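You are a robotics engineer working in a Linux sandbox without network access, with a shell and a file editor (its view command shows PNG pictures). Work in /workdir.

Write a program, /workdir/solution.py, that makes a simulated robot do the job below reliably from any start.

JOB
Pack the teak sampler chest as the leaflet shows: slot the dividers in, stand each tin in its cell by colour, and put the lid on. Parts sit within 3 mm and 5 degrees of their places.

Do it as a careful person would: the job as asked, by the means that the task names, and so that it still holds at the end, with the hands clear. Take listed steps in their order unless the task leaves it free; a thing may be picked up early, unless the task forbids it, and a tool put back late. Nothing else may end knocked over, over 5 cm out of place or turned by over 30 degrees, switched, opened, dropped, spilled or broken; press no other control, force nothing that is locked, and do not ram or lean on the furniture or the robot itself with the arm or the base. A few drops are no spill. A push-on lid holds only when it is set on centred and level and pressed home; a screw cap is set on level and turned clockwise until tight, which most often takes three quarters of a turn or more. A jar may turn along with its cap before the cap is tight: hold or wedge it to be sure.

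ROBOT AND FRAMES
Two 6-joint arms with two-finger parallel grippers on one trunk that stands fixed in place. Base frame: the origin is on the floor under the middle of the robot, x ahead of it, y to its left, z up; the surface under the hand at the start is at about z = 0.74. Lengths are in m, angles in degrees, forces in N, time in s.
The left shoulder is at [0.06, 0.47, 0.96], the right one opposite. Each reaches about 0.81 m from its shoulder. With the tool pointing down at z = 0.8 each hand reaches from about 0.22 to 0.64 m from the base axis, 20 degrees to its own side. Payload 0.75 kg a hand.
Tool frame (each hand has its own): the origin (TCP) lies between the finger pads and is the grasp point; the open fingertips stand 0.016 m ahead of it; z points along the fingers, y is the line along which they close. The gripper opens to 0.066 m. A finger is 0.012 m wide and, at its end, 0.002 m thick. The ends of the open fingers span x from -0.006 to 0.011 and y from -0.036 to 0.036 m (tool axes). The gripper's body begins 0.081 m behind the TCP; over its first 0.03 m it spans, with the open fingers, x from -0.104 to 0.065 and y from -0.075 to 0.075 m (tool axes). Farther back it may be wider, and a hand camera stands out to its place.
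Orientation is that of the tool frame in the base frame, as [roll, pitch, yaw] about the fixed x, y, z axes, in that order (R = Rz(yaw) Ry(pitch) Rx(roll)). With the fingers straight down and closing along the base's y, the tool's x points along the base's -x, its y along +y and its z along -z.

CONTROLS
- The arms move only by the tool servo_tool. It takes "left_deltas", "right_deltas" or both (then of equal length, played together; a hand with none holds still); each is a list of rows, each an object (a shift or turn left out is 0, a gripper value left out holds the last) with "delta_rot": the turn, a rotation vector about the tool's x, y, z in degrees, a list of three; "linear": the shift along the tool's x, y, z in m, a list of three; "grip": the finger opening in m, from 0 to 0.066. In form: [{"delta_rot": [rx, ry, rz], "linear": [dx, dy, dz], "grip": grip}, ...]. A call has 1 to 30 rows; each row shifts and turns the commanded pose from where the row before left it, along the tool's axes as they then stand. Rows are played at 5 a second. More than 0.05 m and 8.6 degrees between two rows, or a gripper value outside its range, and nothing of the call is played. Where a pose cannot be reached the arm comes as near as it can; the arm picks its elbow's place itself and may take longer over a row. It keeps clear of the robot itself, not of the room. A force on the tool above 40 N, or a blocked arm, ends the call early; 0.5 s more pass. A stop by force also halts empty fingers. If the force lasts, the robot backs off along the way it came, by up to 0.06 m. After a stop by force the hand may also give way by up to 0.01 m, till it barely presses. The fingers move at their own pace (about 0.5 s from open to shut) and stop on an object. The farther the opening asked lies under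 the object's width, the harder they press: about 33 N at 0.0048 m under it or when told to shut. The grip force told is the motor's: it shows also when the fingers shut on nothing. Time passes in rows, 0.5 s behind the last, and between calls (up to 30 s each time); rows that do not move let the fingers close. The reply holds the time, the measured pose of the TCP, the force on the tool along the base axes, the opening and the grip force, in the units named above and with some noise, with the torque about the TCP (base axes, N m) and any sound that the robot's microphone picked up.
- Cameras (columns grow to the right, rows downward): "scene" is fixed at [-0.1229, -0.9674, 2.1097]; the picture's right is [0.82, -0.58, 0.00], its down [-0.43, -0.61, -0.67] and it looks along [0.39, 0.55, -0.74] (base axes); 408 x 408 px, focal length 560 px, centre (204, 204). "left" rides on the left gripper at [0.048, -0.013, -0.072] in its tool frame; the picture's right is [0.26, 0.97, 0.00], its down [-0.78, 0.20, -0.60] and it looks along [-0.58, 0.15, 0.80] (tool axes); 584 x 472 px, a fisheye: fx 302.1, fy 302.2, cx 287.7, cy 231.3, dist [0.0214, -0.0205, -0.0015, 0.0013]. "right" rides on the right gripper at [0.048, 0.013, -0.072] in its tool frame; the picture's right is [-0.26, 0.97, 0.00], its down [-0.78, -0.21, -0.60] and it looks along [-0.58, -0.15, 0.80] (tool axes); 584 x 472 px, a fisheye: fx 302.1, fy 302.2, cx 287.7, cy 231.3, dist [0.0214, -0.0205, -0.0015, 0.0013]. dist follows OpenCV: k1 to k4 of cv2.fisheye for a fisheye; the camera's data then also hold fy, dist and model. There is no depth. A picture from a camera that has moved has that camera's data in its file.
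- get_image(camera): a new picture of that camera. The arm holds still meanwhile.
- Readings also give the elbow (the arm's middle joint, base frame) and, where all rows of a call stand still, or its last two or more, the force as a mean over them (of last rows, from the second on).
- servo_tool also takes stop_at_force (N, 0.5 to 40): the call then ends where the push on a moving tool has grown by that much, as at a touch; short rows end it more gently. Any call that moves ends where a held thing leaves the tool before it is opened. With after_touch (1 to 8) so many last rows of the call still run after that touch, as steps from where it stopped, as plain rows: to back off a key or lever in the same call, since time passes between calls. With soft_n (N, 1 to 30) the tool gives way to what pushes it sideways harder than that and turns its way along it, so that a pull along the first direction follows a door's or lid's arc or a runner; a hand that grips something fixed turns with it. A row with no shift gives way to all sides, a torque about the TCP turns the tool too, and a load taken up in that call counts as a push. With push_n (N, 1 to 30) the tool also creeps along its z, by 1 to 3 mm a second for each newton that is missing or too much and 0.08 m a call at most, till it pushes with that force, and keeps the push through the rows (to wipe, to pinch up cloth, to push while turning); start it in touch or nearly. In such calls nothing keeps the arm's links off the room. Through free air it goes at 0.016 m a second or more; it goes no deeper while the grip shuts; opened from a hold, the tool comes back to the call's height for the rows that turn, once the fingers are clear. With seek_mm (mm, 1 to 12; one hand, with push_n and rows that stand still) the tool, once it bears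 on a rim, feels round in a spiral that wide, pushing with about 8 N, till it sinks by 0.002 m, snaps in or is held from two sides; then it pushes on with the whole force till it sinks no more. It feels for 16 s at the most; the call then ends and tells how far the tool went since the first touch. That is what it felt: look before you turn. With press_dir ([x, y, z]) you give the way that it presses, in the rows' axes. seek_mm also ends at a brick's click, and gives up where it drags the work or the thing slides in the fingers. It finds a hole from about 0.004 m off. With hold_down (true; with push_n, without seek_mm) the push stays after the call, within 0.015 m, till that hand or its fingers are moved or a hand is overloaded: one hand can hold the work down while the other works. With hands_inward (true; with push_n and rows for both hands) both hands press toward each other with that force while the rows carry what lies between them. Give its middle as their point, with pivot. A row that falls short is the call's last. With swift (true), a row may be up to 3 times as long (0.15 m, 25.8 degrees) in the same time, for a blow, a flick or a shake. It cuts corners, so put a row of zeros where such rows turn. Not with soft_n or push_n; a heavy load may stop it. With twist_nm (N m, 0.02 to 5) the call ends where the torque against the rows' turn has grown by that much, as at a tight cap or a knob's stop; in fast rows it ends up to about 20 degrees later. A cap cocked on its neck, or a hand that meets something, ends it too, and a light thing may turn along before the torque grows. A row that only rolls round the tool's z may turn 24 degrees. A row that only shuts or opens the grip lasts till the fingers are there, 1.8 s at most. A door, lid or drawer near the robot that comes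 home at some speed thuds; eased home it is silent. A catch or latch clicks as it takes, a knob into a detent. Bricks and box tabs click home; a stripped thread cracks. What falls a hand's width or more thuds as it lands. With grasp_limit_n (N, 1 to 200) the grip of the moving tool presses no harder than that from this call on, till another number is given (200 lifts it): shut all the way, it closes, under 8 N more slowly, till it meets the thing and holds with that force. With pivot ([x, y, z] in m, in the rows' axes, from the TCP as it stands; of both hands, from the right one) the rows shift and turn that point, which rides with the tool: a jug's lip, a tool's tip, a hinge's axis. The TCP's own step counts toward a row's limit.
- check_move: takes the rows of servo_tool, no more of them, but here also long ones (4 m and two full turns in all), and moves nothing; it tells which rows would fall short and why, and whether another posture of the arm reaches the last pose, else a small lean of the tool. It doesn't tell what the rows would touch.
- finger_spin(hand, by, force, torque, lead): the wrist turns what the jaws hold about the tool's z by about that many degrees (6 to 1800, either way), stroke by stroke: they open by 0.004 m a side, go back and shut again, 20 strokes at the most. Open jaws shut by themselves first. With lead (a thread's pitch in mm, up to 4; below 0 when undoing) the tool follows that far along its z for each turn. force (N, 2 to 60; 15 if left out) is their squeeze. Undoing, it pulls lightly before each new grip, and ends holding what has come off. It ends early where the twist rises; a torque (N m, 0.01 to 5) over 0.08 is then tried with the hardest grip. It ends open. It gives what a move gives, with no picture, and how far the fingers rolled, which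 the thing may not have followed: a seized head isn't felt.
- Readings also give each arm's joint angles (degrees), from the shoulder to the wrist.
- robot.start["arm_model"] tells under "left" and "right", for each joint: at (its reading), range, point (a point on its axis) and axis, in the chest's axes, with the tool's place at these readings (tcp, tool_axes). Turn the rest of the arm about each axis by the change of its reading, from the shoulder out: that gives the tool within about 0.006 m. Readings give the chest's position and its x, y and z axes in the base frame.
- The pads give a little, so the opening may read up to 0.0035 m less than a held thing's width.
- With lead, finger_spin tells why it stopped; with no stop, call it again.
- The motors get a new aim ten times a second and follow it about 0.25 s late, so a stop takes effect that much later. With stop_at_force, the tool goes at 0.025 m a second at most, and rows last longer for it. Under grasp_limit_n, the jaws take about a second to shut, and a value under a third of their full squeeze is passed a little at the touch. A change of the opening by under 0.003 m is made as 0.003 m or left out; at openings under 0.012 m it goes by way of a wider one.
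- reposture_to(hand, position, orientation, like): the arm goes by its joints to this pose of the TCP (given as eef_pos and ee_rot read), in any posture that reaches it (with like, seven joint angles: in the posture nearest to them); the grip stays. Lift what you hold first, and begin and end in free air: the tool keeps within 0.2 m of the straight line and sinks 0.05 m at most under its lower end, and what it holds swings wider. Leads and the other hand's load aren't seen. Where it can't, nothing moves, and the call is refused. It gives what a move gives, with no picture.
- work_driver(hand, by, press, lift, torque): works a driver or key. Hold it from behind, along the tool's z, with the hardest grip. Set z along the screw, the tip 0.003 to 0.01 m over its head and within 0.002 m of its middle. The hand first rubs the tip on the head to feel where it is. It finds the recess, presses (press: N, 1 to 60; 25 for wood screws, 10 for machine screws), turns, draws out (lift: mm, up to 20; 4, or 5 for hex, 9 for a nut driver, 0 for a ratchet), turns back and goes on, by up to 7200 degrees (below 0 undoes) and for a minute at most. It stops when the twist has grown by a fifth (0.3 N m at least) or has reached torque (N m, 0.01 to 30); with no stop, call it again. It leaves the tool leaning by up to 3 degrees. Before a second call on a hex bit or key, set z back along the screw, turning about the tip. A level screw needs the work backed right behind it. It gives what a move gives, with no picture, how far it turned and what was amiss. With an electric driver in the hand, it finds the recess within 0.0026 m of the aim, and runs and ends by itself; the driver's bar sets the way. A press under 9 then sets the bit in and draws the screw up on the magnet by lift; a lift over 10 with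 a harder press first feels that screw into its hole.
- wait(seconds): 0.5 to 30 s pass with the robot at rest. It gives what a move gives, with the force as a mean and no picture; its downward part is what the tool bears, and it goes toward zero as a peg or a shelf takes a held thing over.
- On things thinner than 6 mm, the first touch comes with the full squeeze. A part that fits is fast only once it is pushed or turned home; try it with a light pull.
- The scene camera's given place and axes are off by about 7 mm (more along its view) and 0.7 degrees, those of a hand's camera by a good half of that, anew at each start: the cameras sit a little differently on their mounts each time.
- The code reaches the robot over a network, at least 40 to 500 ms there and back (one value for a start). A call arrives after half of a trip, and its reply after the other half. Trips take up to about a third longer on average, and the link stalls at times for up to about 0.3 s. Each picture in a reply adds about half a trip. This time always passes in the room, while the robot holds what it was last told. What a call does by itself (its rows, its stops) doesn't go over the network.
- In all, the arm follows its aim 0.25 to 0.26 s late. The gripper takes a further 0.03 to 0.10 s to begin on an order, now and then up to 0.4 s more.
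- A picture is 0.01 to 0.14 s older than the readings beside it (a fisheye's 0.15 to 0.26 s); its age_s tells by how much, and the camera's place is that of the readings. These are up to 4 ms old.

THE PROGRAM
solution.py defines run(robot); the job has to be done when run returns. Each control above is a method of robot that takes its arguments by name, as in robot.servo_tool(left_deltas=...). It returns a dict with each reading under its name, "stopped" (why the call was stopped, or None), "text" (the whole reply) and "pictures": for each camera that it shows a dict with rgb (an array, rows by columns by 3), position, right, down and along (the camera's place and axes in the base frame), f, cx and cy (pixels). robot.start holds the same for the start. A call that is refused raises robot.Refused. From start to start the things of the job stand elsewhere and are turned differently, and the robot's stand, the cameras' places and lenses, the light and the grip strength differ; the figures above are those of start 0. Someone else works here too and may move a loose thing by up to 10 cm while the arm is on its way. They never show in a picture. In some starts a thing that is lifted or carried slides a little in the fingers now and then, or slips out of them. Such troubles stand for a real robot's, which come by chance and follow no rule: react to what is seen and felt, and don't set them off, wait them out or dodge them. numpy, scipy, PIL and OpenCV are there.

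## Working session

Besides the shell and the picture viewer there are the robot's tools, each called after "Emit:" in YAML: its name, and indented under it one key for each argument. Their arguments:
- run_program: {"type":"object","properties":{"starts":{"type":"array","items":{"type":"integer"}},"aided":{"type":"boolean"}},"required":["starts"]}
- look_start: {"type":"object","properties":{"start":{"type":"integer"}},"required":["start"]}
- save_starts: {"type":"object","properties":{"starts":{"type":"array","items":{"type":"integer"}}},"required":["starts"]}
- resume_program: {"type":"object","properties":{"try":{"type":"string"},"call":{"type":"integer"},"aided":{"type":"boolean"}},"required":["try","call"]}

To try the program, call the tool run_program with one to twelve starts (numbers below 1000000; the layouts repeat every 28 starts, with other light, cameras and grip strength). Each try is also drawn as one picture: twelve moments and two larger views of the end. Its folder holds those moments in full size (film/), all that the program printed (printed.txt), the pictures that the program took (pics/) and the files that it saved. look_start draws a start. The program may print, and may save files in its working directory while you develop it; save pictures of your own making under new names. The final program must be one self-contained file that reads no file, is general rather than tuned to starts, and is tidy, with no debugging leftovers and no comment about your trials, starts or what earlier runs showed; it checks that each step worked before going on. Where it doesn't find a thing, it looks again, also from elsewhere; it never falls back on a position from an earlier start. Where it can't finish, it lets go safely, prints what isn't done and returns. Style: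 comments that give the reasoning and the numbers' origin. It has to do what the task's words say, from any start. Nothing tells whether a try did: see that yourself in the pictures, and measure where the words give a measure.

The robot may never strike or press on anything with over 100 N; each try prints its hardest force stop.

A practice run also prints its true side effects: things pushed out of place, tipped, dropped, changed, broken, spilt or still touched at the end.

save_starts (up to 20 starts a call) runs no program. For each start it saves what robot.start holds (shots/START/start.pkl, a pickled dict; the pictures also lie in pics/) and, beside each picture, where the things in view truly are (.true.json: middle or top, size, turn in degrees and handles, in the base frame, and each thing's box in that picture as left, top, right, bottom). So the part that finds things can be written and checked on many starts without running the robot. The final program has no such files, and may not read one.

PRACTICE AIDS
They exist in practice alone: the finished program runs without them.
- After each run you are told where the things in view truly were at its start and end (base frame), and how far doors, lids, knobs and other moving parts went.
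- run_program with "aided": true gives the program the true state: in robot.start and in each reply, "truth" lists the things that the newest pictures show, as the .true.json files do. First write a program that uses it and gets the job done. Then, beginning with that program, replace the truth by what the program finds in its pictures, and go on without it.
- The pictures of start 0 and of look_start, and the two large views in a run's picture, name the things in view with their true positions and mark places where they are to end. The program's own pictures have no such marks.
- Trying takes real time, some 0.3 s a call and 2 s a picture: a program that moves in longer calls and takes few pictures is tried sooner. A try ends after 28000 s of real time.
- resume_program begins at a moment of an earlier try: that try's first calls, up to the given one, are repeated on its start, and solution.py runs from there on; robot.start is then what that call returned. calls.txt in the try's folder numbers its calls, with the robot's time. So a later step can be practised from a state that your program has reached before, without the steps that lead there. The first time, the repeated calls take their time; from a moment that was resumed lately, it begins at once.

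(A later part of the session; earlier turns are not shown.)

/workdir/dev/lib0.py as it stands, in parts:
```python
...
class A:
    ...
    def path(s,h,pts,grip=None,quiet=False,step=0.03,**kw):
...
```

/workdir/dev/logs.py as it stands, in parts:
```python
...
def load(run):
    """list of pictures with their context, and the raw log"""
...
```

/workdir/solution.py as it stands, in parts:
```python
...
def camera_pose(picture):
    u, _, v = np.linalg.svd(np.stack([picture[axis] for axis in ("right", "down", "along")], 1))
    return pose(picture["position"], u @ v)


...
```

Emit:
run_program:
  starts: [200,201,202,203,204,205,206,207,208,209,210,211]

```text
start 200: the program ran to its end; ended at 530 s after 399 calls; force stops 0; side effects: none; picture: runs/027_start200/film.png
truly, at the start (base frame, m): teak chest middle [0.599, -0.074, 0.764], turned -106.0 degrees; long divider middle [0.578, 0.147, 0.76], turned -3.0 degrees; short divider middle [0.58, 0.187, 0.76], turned -3.0 degrees; short divider middle [0.576, 0.107, 0.76], turned -3.0 degrees; ginger tin middle [0.594, -0.33, 0.773], turned -48.0 degrees; smoked tin middle [0.526, -0.419, 0.773], turned -82.0 degrees; rosella tin middle [0.583, -0.253, 0.773], turned -65.0 degrees; oolong tin middle [0.515, -0.342, 0.773], turned -99.0 degrees; jasmine tin middle [0.606, -0.407, 0.773], turned -31.0 degrees; pandan tin middle [0.504, -0.265, 0.773], turned -116.0 degrees; teak lid middle [0.586, 0.288, 0.775], turned -3.0 degrees; tin tray middle [0.555, -0.336, 0.746], turned -82.0 degrees; woodwork tray middle [0.582, 0.222, 0.747], turned -93.0 degrees
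truly, at the end (base frame, m): teak chest middle [0.317, -0.009, 0.764], turned -90.0 degrees; teak lid middle [0.317, -0.01, 0.811], turned -90.0 degrees; green t-shirt middle [0.517, 0.502, 0.777], its own corners (two of the hem, then the upper outer ends) [[0.507, 0.419, 0.742], [0.489, 0.509, 0.742], [0.618, 0.519, 0.741], [0.442, 0.445, 0.741]], the middle of its top edge [0.586, 0.59, 0.747], 17% lying open; tin tray middle [0.555, -0.336, 0.746], turned -82.0 degrees; woodwork tray middle [0.582, 0.223, 0.747], turned -93.0 degrees
The chest is packed and closed; the tins were measured within 1.4 mm of their places.

start 201: the program ran to its end; ended at 529 s after 437 calls; force stops 0; side effects: none; picture: runs/027_start201/film.png
truly, at the start (base frame, m): teak chest middle [0.495, 0.098, 0.764], turned 9.0 degrees; long divider middle [0.545, 0.288, 0.76], turned 11.0 degrees; short divider middle [0.537, 0.328, 0.76], turned 11.0 degrees; short divider middle [0.552, 0.249, 0.76], turned 11.0 degrees; ginger tin middle [0.585, -0.161, 0.773], turned -55.0 degrees; smoked tin middle [0.507, -0.241, 0.773], turned -89.0 degrees; rosella tin middle [0.583, -0.083, 0.773], turned -72.0 degrees; oolong tin middle [0.505, -0.163, 0.773], turned -106.0 degrees; jasmine tin middle [0.587, -0.239, 0.773], turned -38.0 degrees; pandan tin middle [0.503, -0.085, 0.773], turned -123.0 degrees; teak lid middle [0.518, 0.427, 0.775], turned 11.0 degrees; woodwork tray middle [0.53, 0.362, 0.747], turned -79.0 degrees; tin tray middle [0.545, -0.162, 0.746], turned -89.0 degrees
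truly, at the end (base frame, m): teak chest middle [0.307, -0.002, 0.764], turned -89.0 degrees; teak lid middle [0.308, -0.003, 0.811], turned -89.0 degrees; woodwork tray middle [0.53, 0.364, 0.747], turned -79.0 degrees; tin tray middle [0.545, -0.162, 0.746], turned -89.0 degrees; green t-shirt middle [0.517, 0.652, 0.777], its own corners (two of the hem, then the upper outer ends) [[0.507, 0.569, 0.742], [0.489, 0.659, 0.742], [0.618, 0.669, 0.741], [0.442, 0.595, 0.741]], the middle of its top edge [0.586, 0.74, 0.747], 17% lying open
The chest is packed and closed; the tins were measured within 1.3 mm of their places.

start 202: the program ran to its end; ended at 735 s after 481 calls; force stops 0; side effects: none; picture: runs/027_start202/film.png
truly, at the start (base frame, m): teak chest middle [0.539, 0.075, 0.764], turned 12.0 degrees; long divider middle [0.554, 0.305, 0.76], turned 9.0 degrees; short divider middle [0.547, 0.345, 0.76], turned 9.0 degrees; short divider middle [0.56, 0.266, 0.76], turned 9.0 degrees; ginger tin middle [0.584, -0.18, 0.773], turned -58.0 degrees; smoked tin middle [0.501, -0.255, 0.773], turned -92.0 degrees; rosella tin middle [0.587, -0.102, 0.773], turned -75.0 degrees; oolong tin middle [0.504, -0.177, 0.773], turned -109.0 degrees; jasmine tin middle [0.581, -0.258, 0.773], turned -41.0 degrees; pandan tin middle [0.507, -0.099, 0.773], turned -126.0 degrees; teak lid middle [0.531, 0.444, 0.775], turned 9.0 degrees; woodwork tray middle [0.541, 0.379, 0.747], turned -81.0 degrees
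truly, at the end (base frame, m): teak chest middle [0.308, -0.004, 0.764], turned 90.0 degrees; teak lid middle [0.308, -0.004, 0.811], turned -90.0 degrees; woodwork tray middle [0.541, 0.38, 0.747], turned -81.0 degrees; tin tray middle [0.544, -0.179, 0.746], turned -92.0 degrees; green t-shirt middle [0.517, 0.652, 0.777], its own corners (two of the hem, then the upper outer ends) [[0.507, 0.569, 0.742], [0.489, 0.659, 0.742], [0.618, 0.669, 0.741], [0.442, 0.595, 0.741]], the middle of its top edge [0.586, 0.74, 0.747], 17% lying open
The chest is packed and closed; the tins were measured within 1.3 mm of their places.

start 203: the program ran to its end; ended at 522 s after 401 calls; force stops 0; side effects: none; picture: runs/027_start203/film.png
truly, at the start (base frame, m): teak chest middle [0.501, -0.018, 0.764], turned -178.0 degrees; long divider middle [0.54, 0.156, 0.76], turned -3.0 degrees; short divider middle [0.541, 0.196, 0.76], turned -3.0 degrees; short divider middle [0.538, 0.116, 0.76], turned -3.0 degrees; ginger tin middle [0.569, -0.334, 0.773], turned -56.0 degrees; smoked tin middle [0.488, -0.411, 0.773], turned -90.0 degrees; rosella tin middle [0.569, -0.256, 0.773], turned -73.0 degrees; oolong tin middle [0.489, -0.333, 0.773], turned -107.0 degrees; jasmine tin middle [0.568, -0.412, 0.773], turned -39.0 degrees; pandan tin middle [0.489, -0.255, 0.773], turned -124.0 degrees; teak lid middle [0.546, 0.297, 0.775], turned -3.0 degrees; tin tray middle [0.529, -0.333, 0.746], turned -90.0 degrees; woodwork tray middle [0.543, 0.231, 0.747], turned -93.0 degrees
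truly, at the end (base frame, m): teak chest middle [0.319, -0.009, 0.764], turned -91.0 degrees; teak lid middle [0.32, -0.01, 0.811], turned -91.0 degrees; tin tray middle [0.529, -0.333, 0.746], turned -90.0 degrees; green t-shirt middle [0.517, 0.502, 0.777], its own corners (two of the hem, then the upper outer ends) [[0.507, 0.419, 0.742], [0.489, 0.509, 0.742], [0.618, 0.519, 0.741], [0.442, 0.445, 0.741]], the middle of its top edge [0.586, 0.59, 0.747], 17% lying open; woodwork tray middle [0.543, 0.231, 0.747], turned -93.0 degrees
The chest is packed and closed; the tins were measured within 1.3 mm of their places.

start 204: the program ran to its end; ended at 584 s after 373 calls; force stops 0; side effects: none; picture: runs/027_start204/film.png
truly, at the start (base frame, m): teak chest middle [0.58, 0.066, 0.764], turned -174.0 degrees; long divider middle [0.585, 0.237, 0.76], turned 1.0 degrees; short divider middle [0.585, 0.277, 0.76], turned 1.0 degrees; short divider middle [0.586, 0.197, 0.76], turned 1.0 degrees; ginger tin middle [0.587, -0.205, 0.773], turned -53.0 degrees; smoked tin middle [0.511, -0.286, 0.773], turned -87.0 degrees; rosella tin middle [0.584, -0.127, 0.773], turned -70.0 degrees; oolong tin middle [0.507, -0.208, 0.773], turned -104.0 degrees; jasmine tin middle [0.591, -0.283, 0.773], turned -36.0 degrees; pandan tin middle [0.504, -0.13, 0.773], turned -121.0 degrees; teak lid middle [0.583, 0.378, 0.775], turned 1.0 degrees; woodwork tray middle [0.584, 0.312, 0.747], turned -89.0 degrees
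truly, at the end (base frame, m): teak chest middle [0.321, -0.001, 0.764], turned 90.0 degrees; teak lid middle [0.321, -0.001, 0.811], turned -90.0 degrees; tin tray middle [0.547, -0.207, 0.746], turned -87.0 degrees; woodwork tray middle [0.584, 0.312, 0.747], turned -89.0 degrees; green t-shirt middle [0.517, 0.602, 0.777], its own corners (two of the hem, then the upper outer ends) [[0.507, 0.519, 0.742], [0.489, 0.609, 0.742], [0.618, 0.619, 0.741], [0.442, 0.545, 0.741]], the middle of its top edge [0.586, 0.69, 0.747], 17% lying open
The chest is packed and closed; the tins were measured within 1.2 mm of their places.

start 205: the program ran to its end; ended at 516 s after 384 calls; force stops 0; side effects: none; picture: runs/027_start205/film.png
truly, at the start (base frame, m): teak chest middle [0.524, -0.016, 0.764], turned 22.0 degrees; long divider middle [0.57, 0.207, 0.76], turned 6.0 degrees; short divider middle [0.565, 0.247, 0.76], turned 6.0 degrees; short divider middle [0.574, 0.167, 0.76], turned 6.0 degrees; ginger tin middle [0.582, -0.269, 0.773], turned -46.0 degrees; smoked tin middle [0.517, -0.36, 0.773], turned -80.0 degrees; rosella tin middle [0.569, -0.193, 0.773], turned -63.0 degrees; oolong tin middle [0.504, -0.283, 0.773], turned -97.0 degrees; jasmine tin middle [0.596, -0.346, 0.773], turned -29.0 degrees; pandan tin middle [0.49, -0.206, 0.773], turned -114.0 degrees; teak lid middle [0.555, 0.347, 0.775], turned 6.0 degrees; woodwork tray middle [0.562, 0.281, 0.747], turned -84.0 degrees; tin tray middle [0.543, -0.276, 0.746], turned -80.0 degrees; green t-shirt middle [0.517, 0.552, 0.777], its own corners (two of the hem, then the upper outer ends) [[0.507, 0.469, 0.742], [0.489, 0.559, 0.742], [0.618, 0.569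, 0.741], [0.442, 0.495, 0.741]], the middle of its top edge [0.586, 0.64, 0.747], 17% lying open
truly, at the end (base frame, m): teak chest middle [0.307, -0.008, 0.764], turned 87.0 degrees; teak lid middle [0.307, -0.009, 0.811], turned -93.0 degrees; tin tray middle [0.543, -0.276, 0.746], turned -80.0 degrees; woodwork tray middle [0.561, 0.283, 0.747], turned -84.0 degrees; green t-shirt middle [0.517, 0.552, 0.777], its own corners (two of the hem, then the upper outer ends) [[0.507, 0.469, 0.742], [0.489, 0.559, 0.742], [0.618, 0.569, 0.741], [0.442, 0.495, 0.741]], the middle of its top edge [0.586, 0.64, 0.747], 17% lying open
The chest is packed and closed; the tins were measured within 1.3 mm of their places.

start 206: the program ran to its end; ended at 699 s after 433 calls; force stops 0; side effects: none; picture: runs/027_start206/film.png
truly, at the start (base frame, m): teak chest middle [0.571, -0.045, 0.764], turned -23.0 degrees; long divider middle [0.568, 0.209, 0.76], turned -4.0 degrees; short divider middle [0.571, 0.248, 0.76], turned -4.0 degrees; short divider middle [0.565, 0.169, 0.76], turned -4.0 degrees; ginger tin middle [0.581, -0.315, 0.773], turned -58.0 degrees; smoked tin middle [0.498, -0.39, 0.773], turned -92.0 degrees; rosella tin middle [0.584, -0.237, 0.773], turned -75.0 degrees; oolong tin middle [0.501, -0.312, 0.773], turned -109.0 degrees; jasmine tin middle [0.578, -0.393, 0.773], turned -41.0 degrees; pandan tin middle [0.504, -0.234, 0.773], turned -126.0 degrees; teak lid middle [0.578, 0.349, 0.775], turned -4.0 degrees; tin tray middle [0.541, -0.313, 0.746], turned -92.0 degrees; woodwork tray middle [0.573, 0.283, 0.747], turned -94.0 degrees
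truly, at the end (base frame, m): teak chest middle [0.309, -0.003, 0.764], turned -89.0 degrees; teak lid middle [0.31, -0.004, 0.811], turned -89.0 degrees; tin tray middle [0.541, -0.313, 0.746], turned -92.0 degrees; woodwork tray middle [0.573, 0.286, 0.747], turned -95.0 degrees; green t-shirt middle [0.517, 0.552, 0.777], its own corners (two of the hem, then the upper outer ends) [[0.507, 0.469, 0.742], [0.489, 0.559, 0.742], [0.618, 0.569, 0.741], [0.442, 0.495, 0.741]], the middle of its top edge [0.586, 0.64, 0.747], 17% lying open
The chest is packed and closed; the tins were measured within 0.7 mm of their places.

start 207: the program ran to its end; ended at 638 s after 449 calls; force stops 0; side effects: none; picture: runs/027_start207/film.png
truly, at the start (base frame, m): teak chest middle [0.568, -0.091, 0.764], turned 1.0 degrees; long divider middle [0.536, 0.125, 0.76], turned 8.0 degrees; short divider middle [0.531, 0.165, 0.76], turned 8.0 degrees; short divider middle [0.541, 0.085, 0.76], turned 8.0 degrees; ginger tin middle [0.602, -0.343, 0.773], turned -47.0 degrees; smoked tin middle [0.536, -0.433, 0.773], turned -81.0 degrees; rosella tin middle [0.589, -0.266, 0.773], turned -64.0 degrees; oolong tin middle [0.523, -0.356, 0.773], turned -98.0 degrees; jasmine tin middle [0.614, -0.42, 0.773], turned -30.0 degrees; pandan tin middle [0.51, -0.279, 0.773], turned -115.0 degrees; teak lid middle [0.517, 0.265, 0.775], turned 8.0 degrees; woodwork tray middle [0.526, 0.199, 0.747], turned -82.0 degrees; tin tray middle [0.562, -0.349, 0.746], turned -81.0 degrees
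truly, at the end (base frame, m): teak chest middle [0.31, -0.005, 0.764], turned 89.0 degrees; teak lid middle [0.311, -0.005, 0.811], turned -91.0 degrees; green t-shirt middle [0.517, 0.502, 0.777], its own corners (two of the hem, then the upper outer ends) [[0.507, 0.419, 0.742], [0.489, 0.509, 0.742], [0.618, 0.519, 0.741], [0.442, 0.445, 0.741]], the middle of its top edge [0.586, 0.59, 0.747], 17% lying open; woodwork tray middle [0.525, 0.202, 0.747], turned -82.0 degrees; tin tray middle [0.562, -0.349, 0.746], turned -81.0 degrees
The chest is packed and closed; the tins were measured within 1.3 mm of their places.

start 208: the program ran to its end; ended at 612 s after 407 calls; force stops 0; side effects: none; picture: runs/027_start208/film.png
truly, at the start (base frame, m): teak chest middle [0.542, 0.067, 0.764], turned -170.0 degrees; long divider middle [0.528, 0.248, 0.76], turned 2.0 degrees; short divider middle [0.526, 0.288, 0.76], turned 2.0 degrees; short divider middle [0.53, 0.208, 0.76], turned 2.0 degrees; ginger tin middle [0.595, -0.198, 0.773], turned -51.0 degrees; smoked tin middle [0.522, -0.283, 0.773], turned -85.0 degrees; rosella tin middle [0.588, -0.12, 0.773], turned -68.0 degrees; oolong tin middle [0.515, -0.205, 0.773], turned -102.0 degrees; jasmine tin middle [0.601, -0.276, 0.773], turned -34.0 degrees; pandan tin middle [0.508, -0.127, 0.773], turned -119.0 degrees; teak lid middle [0.522, 0.389, 0.775], turned 2.0 degrees; woodwork tray middle [0.525, 0.323, 0.747], turned -88.0 degrees
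truly, at the end (base frame, m): teak chest middle [0.305, -0.006, 0.764], turned 90.0 degrees; teak lid middle [0.306, -0.006, 0.811], turned -90.0 degrees; woodwork tray middle [0.524, 0.329, 0.747], turned -88.0 degrees; tin tray middle [0.555, -0.202, 0.746], turned -85.0 degrees; green t-shirt middle [0.517, 0.602, 0.777], its own corners (two of the hem, then the upper outer ends) [[0.507, 0.519, 0.742], [0.489, 0.609, 0.742], [0.618, 0.619, 0.741], [0.442, 0.545, 0.741]], the middle of its top edge [0.586, 0.69, 0.747], 17% lying open
The chest is packed and closed; the tins were measured within 1.5 mm of their places.

start 209: the program ran to its end; ended at 536 s after 448 calls; force stops 0; side effects: none; picture: runs/027_start209/film.png
truly, at the start (base frame, m): teak chest middle [0.569, 0.023, 0.764], turned -113.0 degrees; long divider middle [0.544, 0.23, 0.76], turned -7.0 degrees; short divider middle [0.549, 0.27, 0.76], turned -7.0 degrees; short divider middle [0.539, 0.191, 0.76], turned -7.0 degrees; ginger tin middle [0.587, -0.262, 0.773], turned -70.0 degrees; smoked tin middle [0.49, -0.318, 0.773], turned -104.0 degrees; rosella tin middle [0.606, -0.186, 0.773], turned -87.0 degrees; oolong tin middle [0.51, -0.242, 0.773], turned -121.0 degrees; jasmine tin middle [0.568, -0.338, 0.773], turned -53.0 degrees; pandan tin middle [0.529, -0.167, 0.773], turned -138.0 degrees; teak lid middle [0.561, 0.37, 0.775], turned -7.0 degrees; woodwork tray middle [0.553, 0.305, 0.747], turned -97.0 degrees; tin tray middle [0.548, -0.252, 0.746], turned -104.0 degrees
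truly, at the end (base frame, m): teak chest middle [0.299, -0.01, 0.764], turned -90.0 degrees; teak lid middle [0.3, -0.011, 0.811], turned -90.0 degrees; tin tray middle [0.548, -0.252, 0.746], turned -104.0 degrees; woodwork tray middle [0.553, 0.306, 0.747], turned -97.0 degrees; green t-shirt middle [0.517, 0.602, 0.777], its own corners (two of the hem, then the upper outer ends) [[0.507, 0.519, 0.742], [0.489, 0.609, 0.742], [0.618, 0.619, 0.741], [0.442, 0.545, 0.741]], the middle of its top edge [0.586, 0.69, 0.747], 17% lying open
The chest is packed and closed; the tins were measured within 1.5 mm of their places.

start 210: the program ran to its end; ended at 560 s after 448 calls; force stops 0; side effects: none; picture: runs/027_start210/film.png
truly, at the start (base frame, m): teak chest middle [0.565, 0.04, 0.764], turned -90.0 degrees; long divider middle [0.586, 0.223, 0.76], turned 2.0 degrees; short divider middle [0.584, 0.263, 0.76], turned 2.0 degrees; short divider middle [0.587, 0.183, 0.76], turned 2.0 degrees; ginger tin middle [0.607, -0.21, 0.773], turned -44.0 degrees; smoked tin middle [0.545, -0.303, 0.773], turned -78.0 degrees; rosella tin middle [0.591, -0.134, 0.773], turned -61.0 degrees; oolong tin middle [0.529, -0.227, 0.773], turned -95.0 degrees; jasmine tin middle [0.623, -0.287, 0.773], turned -27.0 degrees; pandan tin middle [0.513, -0.15, 0.773], turned -112.0 degrees; teak lid middle [0.581, 0.364, 0.775], turned 2.0 degrees; tin tray middle [0.568, -0.218, 0.746], turned -78.0 degrees; woodwork tray middle [0.583, 0.298, 0.747], turned -88.0 degrees
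truly, at the end (base frame, m): teak chest middle [0.306, -0.016, 0.764], turned -93.0 degrees; teak lid middle [0.306, -0.016, 0.811], turned -93.0 degrees; woodwork tray middle [0.583, 0.299, 0.747], turned -88.0 degrees; tin tray middle [0.568, -0.219, 0.746], turned -78.0 degrees; green t-shirt middle [0.517, 0.602, 0.777], its own corners (two of the hem, then the upper outer ends) [[0.507, 0.519, 0.742], [0.489, 0.609, 0.742], [0.618, 0.619, 0.741], [0.442, 0.545, 0.741]], the middle of its top edge [0.586, 0.69, 0.747], 17% lying open
The chest is packed and closed; the tins were measured within 1.2 mm of their places.

start 211: the program ran to its end; ended at 505 s after 397 calls; force stops 0; side effects: none; picture: runs/027_start211/film.png
truly, at the start (base frame, m): teak chest middle [0.541, 0.085, 0.764], turned -109.0 degrees; long divider middle [0.582, 0.294, 0.76], turned -1.0 degrees; short divider middle [0.582, 0.334, 0.76], turned -1.0 degrees; short divider middle [0.581, 0.254, 0.76], turned -1.0 degrees; ginger tin middle [0.596, -0.217, 0.773], turned -57.0 degrees; smoked tin middle [0.515, -0.294, 0.773], turned -91.0 degrees; rosella tin middle [0.597, -0.139, 0.773], turned -74.0 degrees; oolong tin middle [0.516, -0.216, 0.773], turned -108.0 degrees; jasmine tin middle [0.595, -0.295, 0.773], turned -40.0 degrees; pandan tin middle [0.517, -0.138, 0.773], turned -125.0 degrees; teak lid middle [0.583, 0.435, 0.775], turned -1.0 degrees; tin tray middle [0.556, -0.216, 0.746], turned -91.0 degrees; woodwork tray middle [0.582, 0.369, 0.747], turned -91.0 degrees
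truly, at the end (base frame, m): teak chest middle [0.327, -0.004, 0.764], turned -90.0 degrees; teak lid middle [0.327, -0.003, 0.811], turned -90.0 degrees; tin tray middle [0.556, -0.217, 0.746], turned -91.0 degrees; woodwork tray middle [0.582, 0.369, 0.747], turned -91.0 degrees; green t-shirt middle [0.517, 0.653, 0.777], its own corners (two of the hem, then the upper outer ends) [[0.507, 0.569, 0.742], [0.489, 0.66, 0.742], [0.618, 0.669, 0.741], [0.442, 0.595, 0.741]], the middle of its top edge [0.586, 0.741, 0.747], 17% lying open
The chest is packed and closed; the tins were measured within 1.3 mm of their places.
```

```bash
cd /workdir && ls runs/027_start200 runs/027_start200/film; ls runs/027_start200/pics | tail -30; head -30 runs/027_start200/calls.txt; tail -45 runs/027_start200/calls.txt; cat runs/027_start200/printed.txt
```

```text
runs/027_start200:
calls.txt
film
film.png
pics
printed.txt
solution.py

runs/027_start200/film:
00_0s.png
01_27s.png
02_53s.png
03_77s.png
04_104s.png
05_132s.png
06_181s.png
07_226s.png
08_285s.png
09_353s.png
10_439s.png
11_530s.png
406_left.json
406_left.png
408_left.json
408_left.png
410_left.json
410_left.png
415_left.json
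415_left.png
418_left.json
418_left.png
419_right.json
419_right.png
421_left.json
421_left.png
422_right.json
422_right.png
424_left.json
424_left.png
425_right.json
425_right.png
430_left.json
430_left.png
431_right.json
431_right.png
435_left.json
435_left.png
436_right.json
436_right.png
440_right.json
440_right.png
1 1.9 s reposture_to
2 3.1 s servo_tool
3 3.3 s get_image
4 5.1 s reposture_to
5 6.4 s servo_tool
6 6.5 s get_image
7 9.7 s servo_tool
8 9.9 s get_image
9 14.9 s servo_tool
10 18.6 s servo_tool
11 18.7 s get_image
12 21.2 s servo_tool
13 21.3 s get_image
14 23.5 s servo_tool
15 23.6 s get_image
16 25.0 s servo_tool
17 26.9 s servo_tool
18 28.5 s servo_tool
19 31.7 s servo_tool
20 33.6 s servo_tool
21 35.2 s servo_tool
22 36.3 s servo_tool
23 37.7 s servo_tool
24 39.8 s servo_tool
25 41.2 s servo_tool
26 43.9 s servo_tool
27 44.1 s get_image
28 47.6 s servo_tool
29 48.8 s servo_tool
30 49.8 s servo_tool
355 467.6 s servo_tool
356 469.0 s servo_tool
357 471.1 s servo_tool
358 472.9 s servo_tool
359 473.0 s get_image
360 476.7 s servo_tool
361 478.0 s servo_tool
362 479.0 s servo_tool
363 482.1 s servo_tool
364 482.2 s get_image
365 484.4 s servo_tool
366 484.5 s get_image
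367 486.3 s servo_tool
368 486.4 s get_image
369 487.6 s servo_tool
370 489.8 s servo_tool
371 492.0 s servo_tool
372 492.2 s get_image
373 493.6 s servo_tool
374 498.1 s servo_tool
375 498.2 s get_image
376 498.6 s get_image
377 500.2 s servo_tool
378 500.3 s get_image
379 500.6 s get_image
380 502.7 s servo_tool
381 502.8 s get_image
382 503.0 s get_image
383 504.7 s servo_tool
384 506.7 s servo_tool
385 508.4 s servo_tool
386 509.8 s servo_tool
387 509.9 s get_image
388 510.2 s get_image
389 513.0 s servo_tool
390 513.9 s reposture_to
391 514.0 s get_image
392 514.3 s get_image
393 515.5 s servo_tool
394 517.0 s servo_tool
395 519.0 s servo_tool
396 519.1 s get_image
397 523.3 s servo_tool
398 524.5 s servo_tool
399 529.6 s servo_tool
The chest is packed and closed; the tins were measured within 1.4 mm of their places.
```

View /workdir/runs/027_start202/film.png

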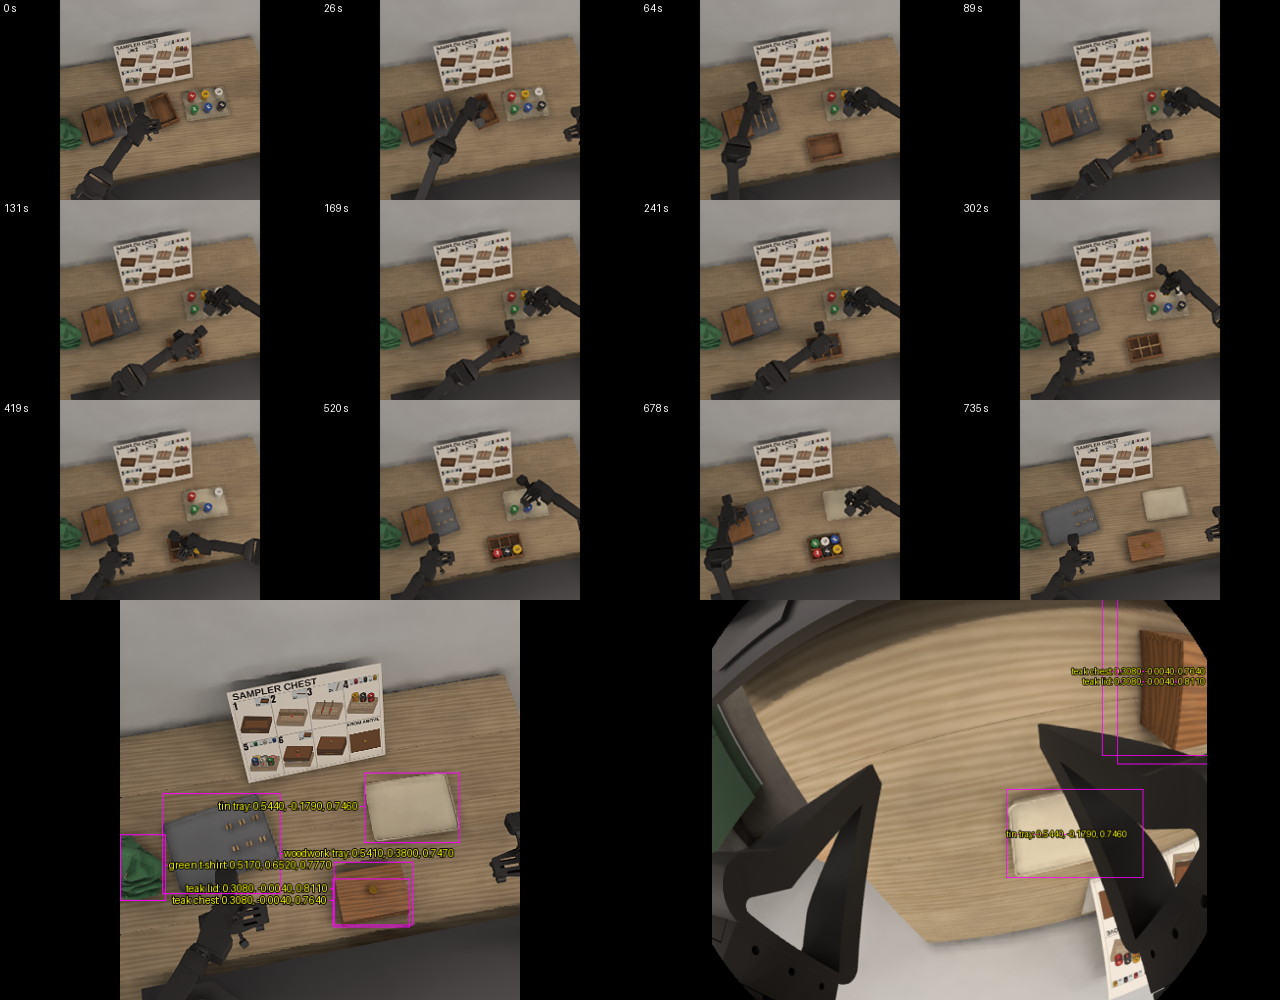

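```bash
cd /workdir && cat runs/027_start200/pics/440_right.json; cat dev/tile.py; cat > dev/inside.py <<'EOF'
"""inside.py RUN : for each start, the last picture straight into the open chest, warped to a top view at the tins' tops."""
import sys, glob, json, os, numpy as np, cv2
sys.path.insert(0, '/workdir')
import solution as S
from PIL import Image
run = sys.argv[1]
tiles = []
for d in sorted(glob.glob(f'/workdir/runs/{run}_start*')):
    best = None
    for j in sorted(glob.glob(d + '/pics/*.json')):
        if 'true' in j or 'scene' in j: continue
        m = json.load(open(j))
        p, a = np.array(m['position']), np.array(m['along'])
        dist = np.linalg.norm(p - (0.315, -0.005, 0.77))
        if 0.19 < dist < 0.25 and p[2] > 0.96 and np.hypot(p[0]-0.315, p[1]+0.005) < 0.125:
            best = j
    img = cv2.imread(best.replace('.json', '.png'))
    cv2.putText(img, os.path.basename(d)[4:] + ' ' + os.path.basename(best)[:-5], (130, 20), 0, 0.6, (0, 255, 255), 2)
    tiles.append(img[0:472, 80:520])
while len(tiles) % 4: tiles.append(np.zeros_like(tiles[0]))
cv2.imwrite(f'/workdir/out/inside_{run}.png', np.vstack([np.hstack(tiles[i:i+4]) for i in range(0, len(tiles), 4)]))
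EOF
python3 dev/inside.py 027
```

```text
{"position": [0.4946, -0.2459, 0.9137], "right": [-0.9369, -0.3461, 0.0508], "down": [-0.1985, 0.6456, 0.7374], "along": [-0.288, 0.6807, -0.6736], "f": 302.1, "cx": 287.7, "cy": 231.3, "fy": 302.2, "dist": [0.0214, -0.0205, -0.0015, 0.0013], "model": "fisheye", "age_s": 0.2}import sys,cv2,numpy as np
def tile(files,out,cols=3,scale=1.0,flip=True,labels=None):
    ims=[]
    for i,f in enumerate(files):
        im=cv2.imread(f) if isinstance(f,str) else f
        if flip and im.shape[1]==584: im=im[::-1,::-1].copy()
        if scale!=1: im=cv2.resize(im,None,fx=scale,fy=scale,interpolation=cv2.INTER_CUBIC if scale>1 else cv2.INTER_AREA)
        im=np.ascontiguousarray(im)
        lab=labels[i] if labels else (f.split('/')[-1] if isinstance(f,str) else str(i))
        cv2.putText(im,lab,(5,18),0,0.55,(0,255,255),1,cv2.LINE_AA)
        ims.append(im)
    H=max(i.shape[0] for i in ims);W=max(i.shape[1] for i in ims)
    ims=[np.pad(i,((0,H-i.shape[0]),(0,W-i.shape[1]),(0,0))) for i in ims]
    while len(ims)%cols: ims.append(np.zeros_like(ims[0]))
    cv2.imwrite(out,np.vstack([np.hstack(ims[i:i+cols]) for i in range(0,len(ims),cols)]))
if __name__=='__main__':
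    tile(sys.argv[4:],sys.argv[1],int(sys.argv[2]),float(sys.argv[3]))
```

View /workdir/out/inside_027.png

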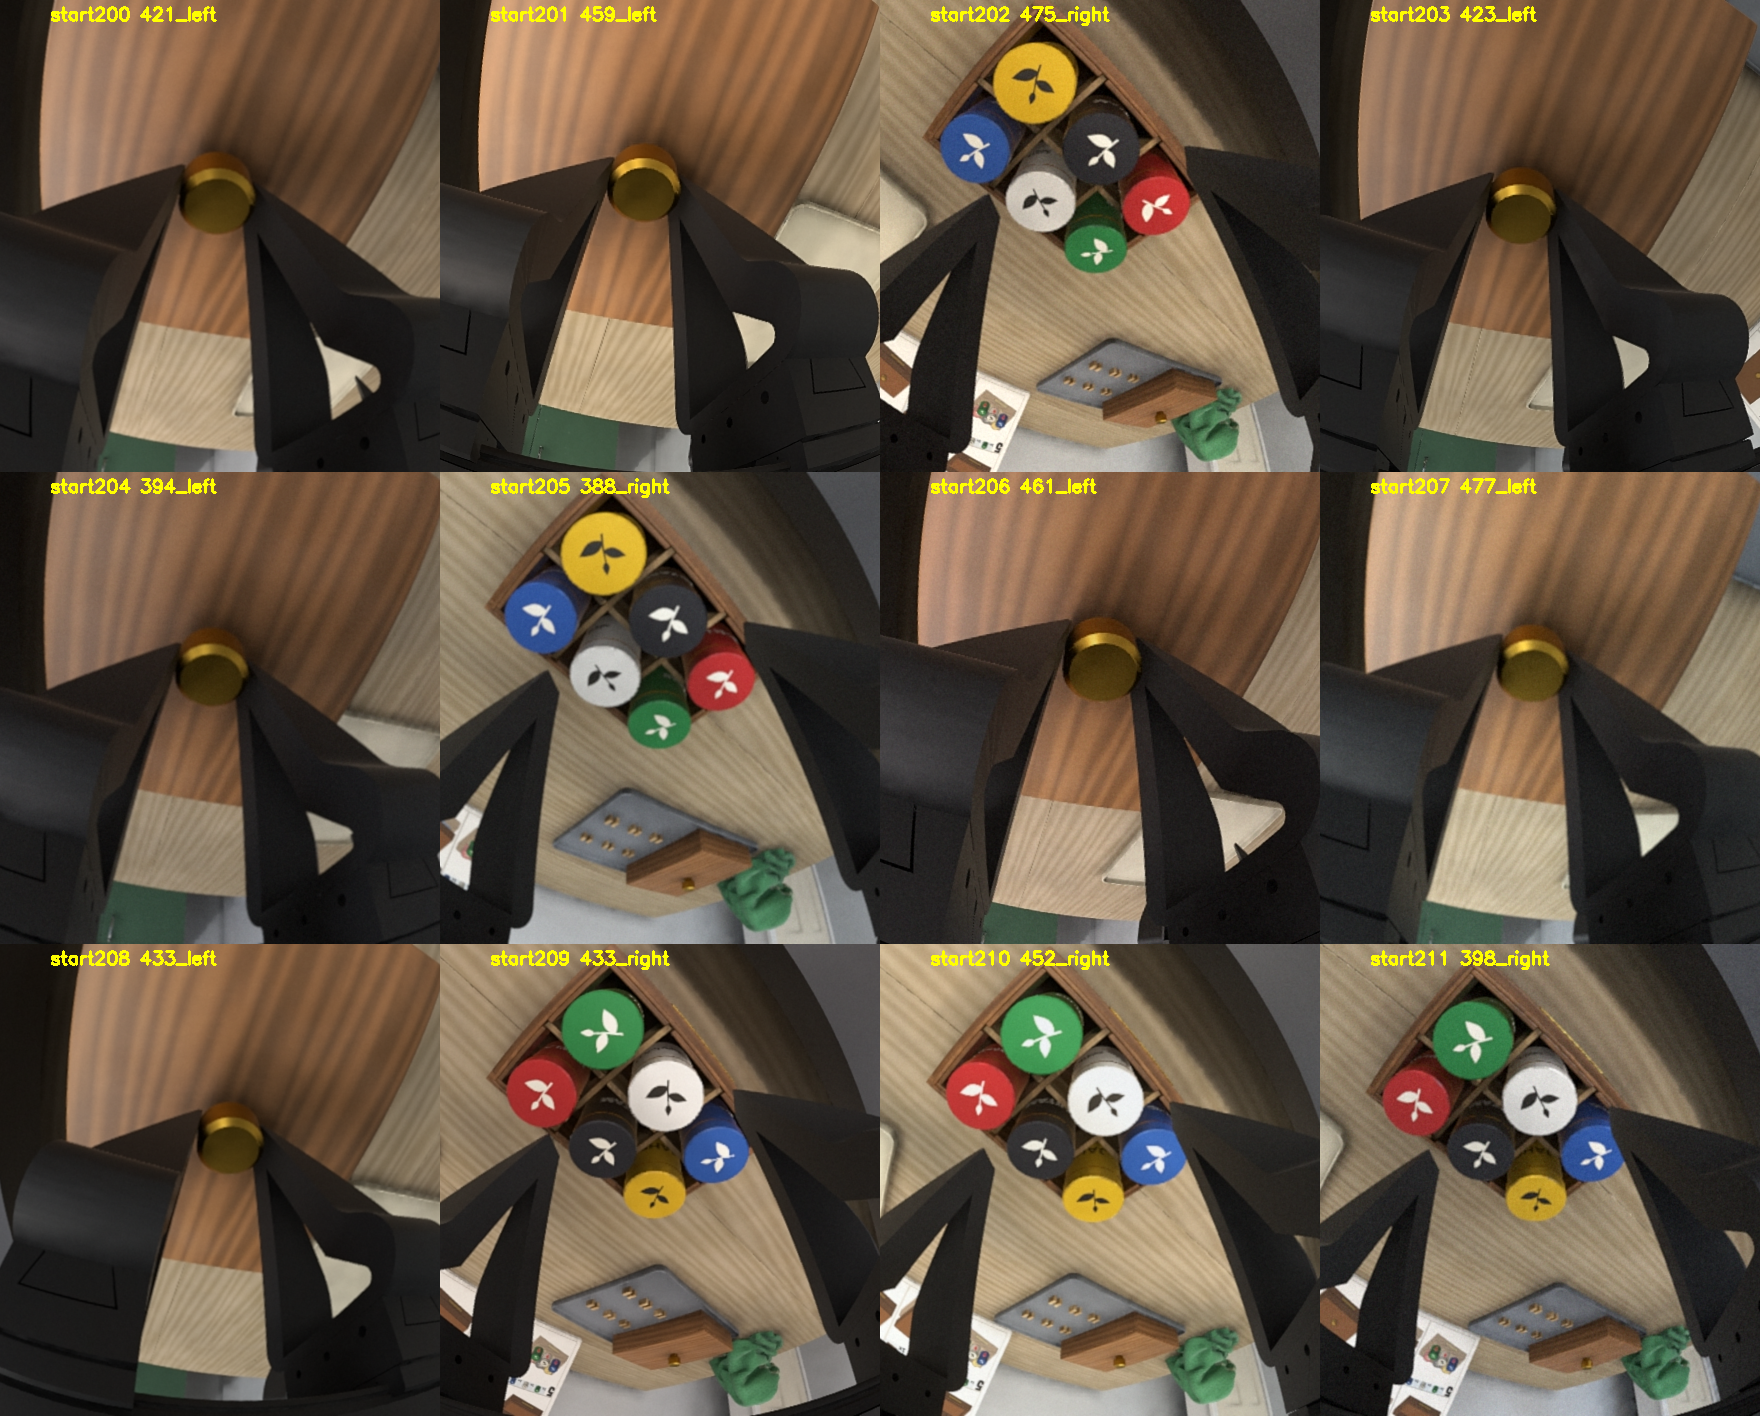

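```bash
cd /workdir && sed -i "s/if 'true' in j or 'scene' in j: continue/if 'true' in j or 'right' not in os.path.basename(j): continue/; s/img\[0:472, 80:520\]/img[0:330, 90:450]/; s/(130, 20), 0, 0.6/(100, 320), 0, 0.6/" dev/inside.py && python3 dev/inside.py 027
```

```text
(no output)
```

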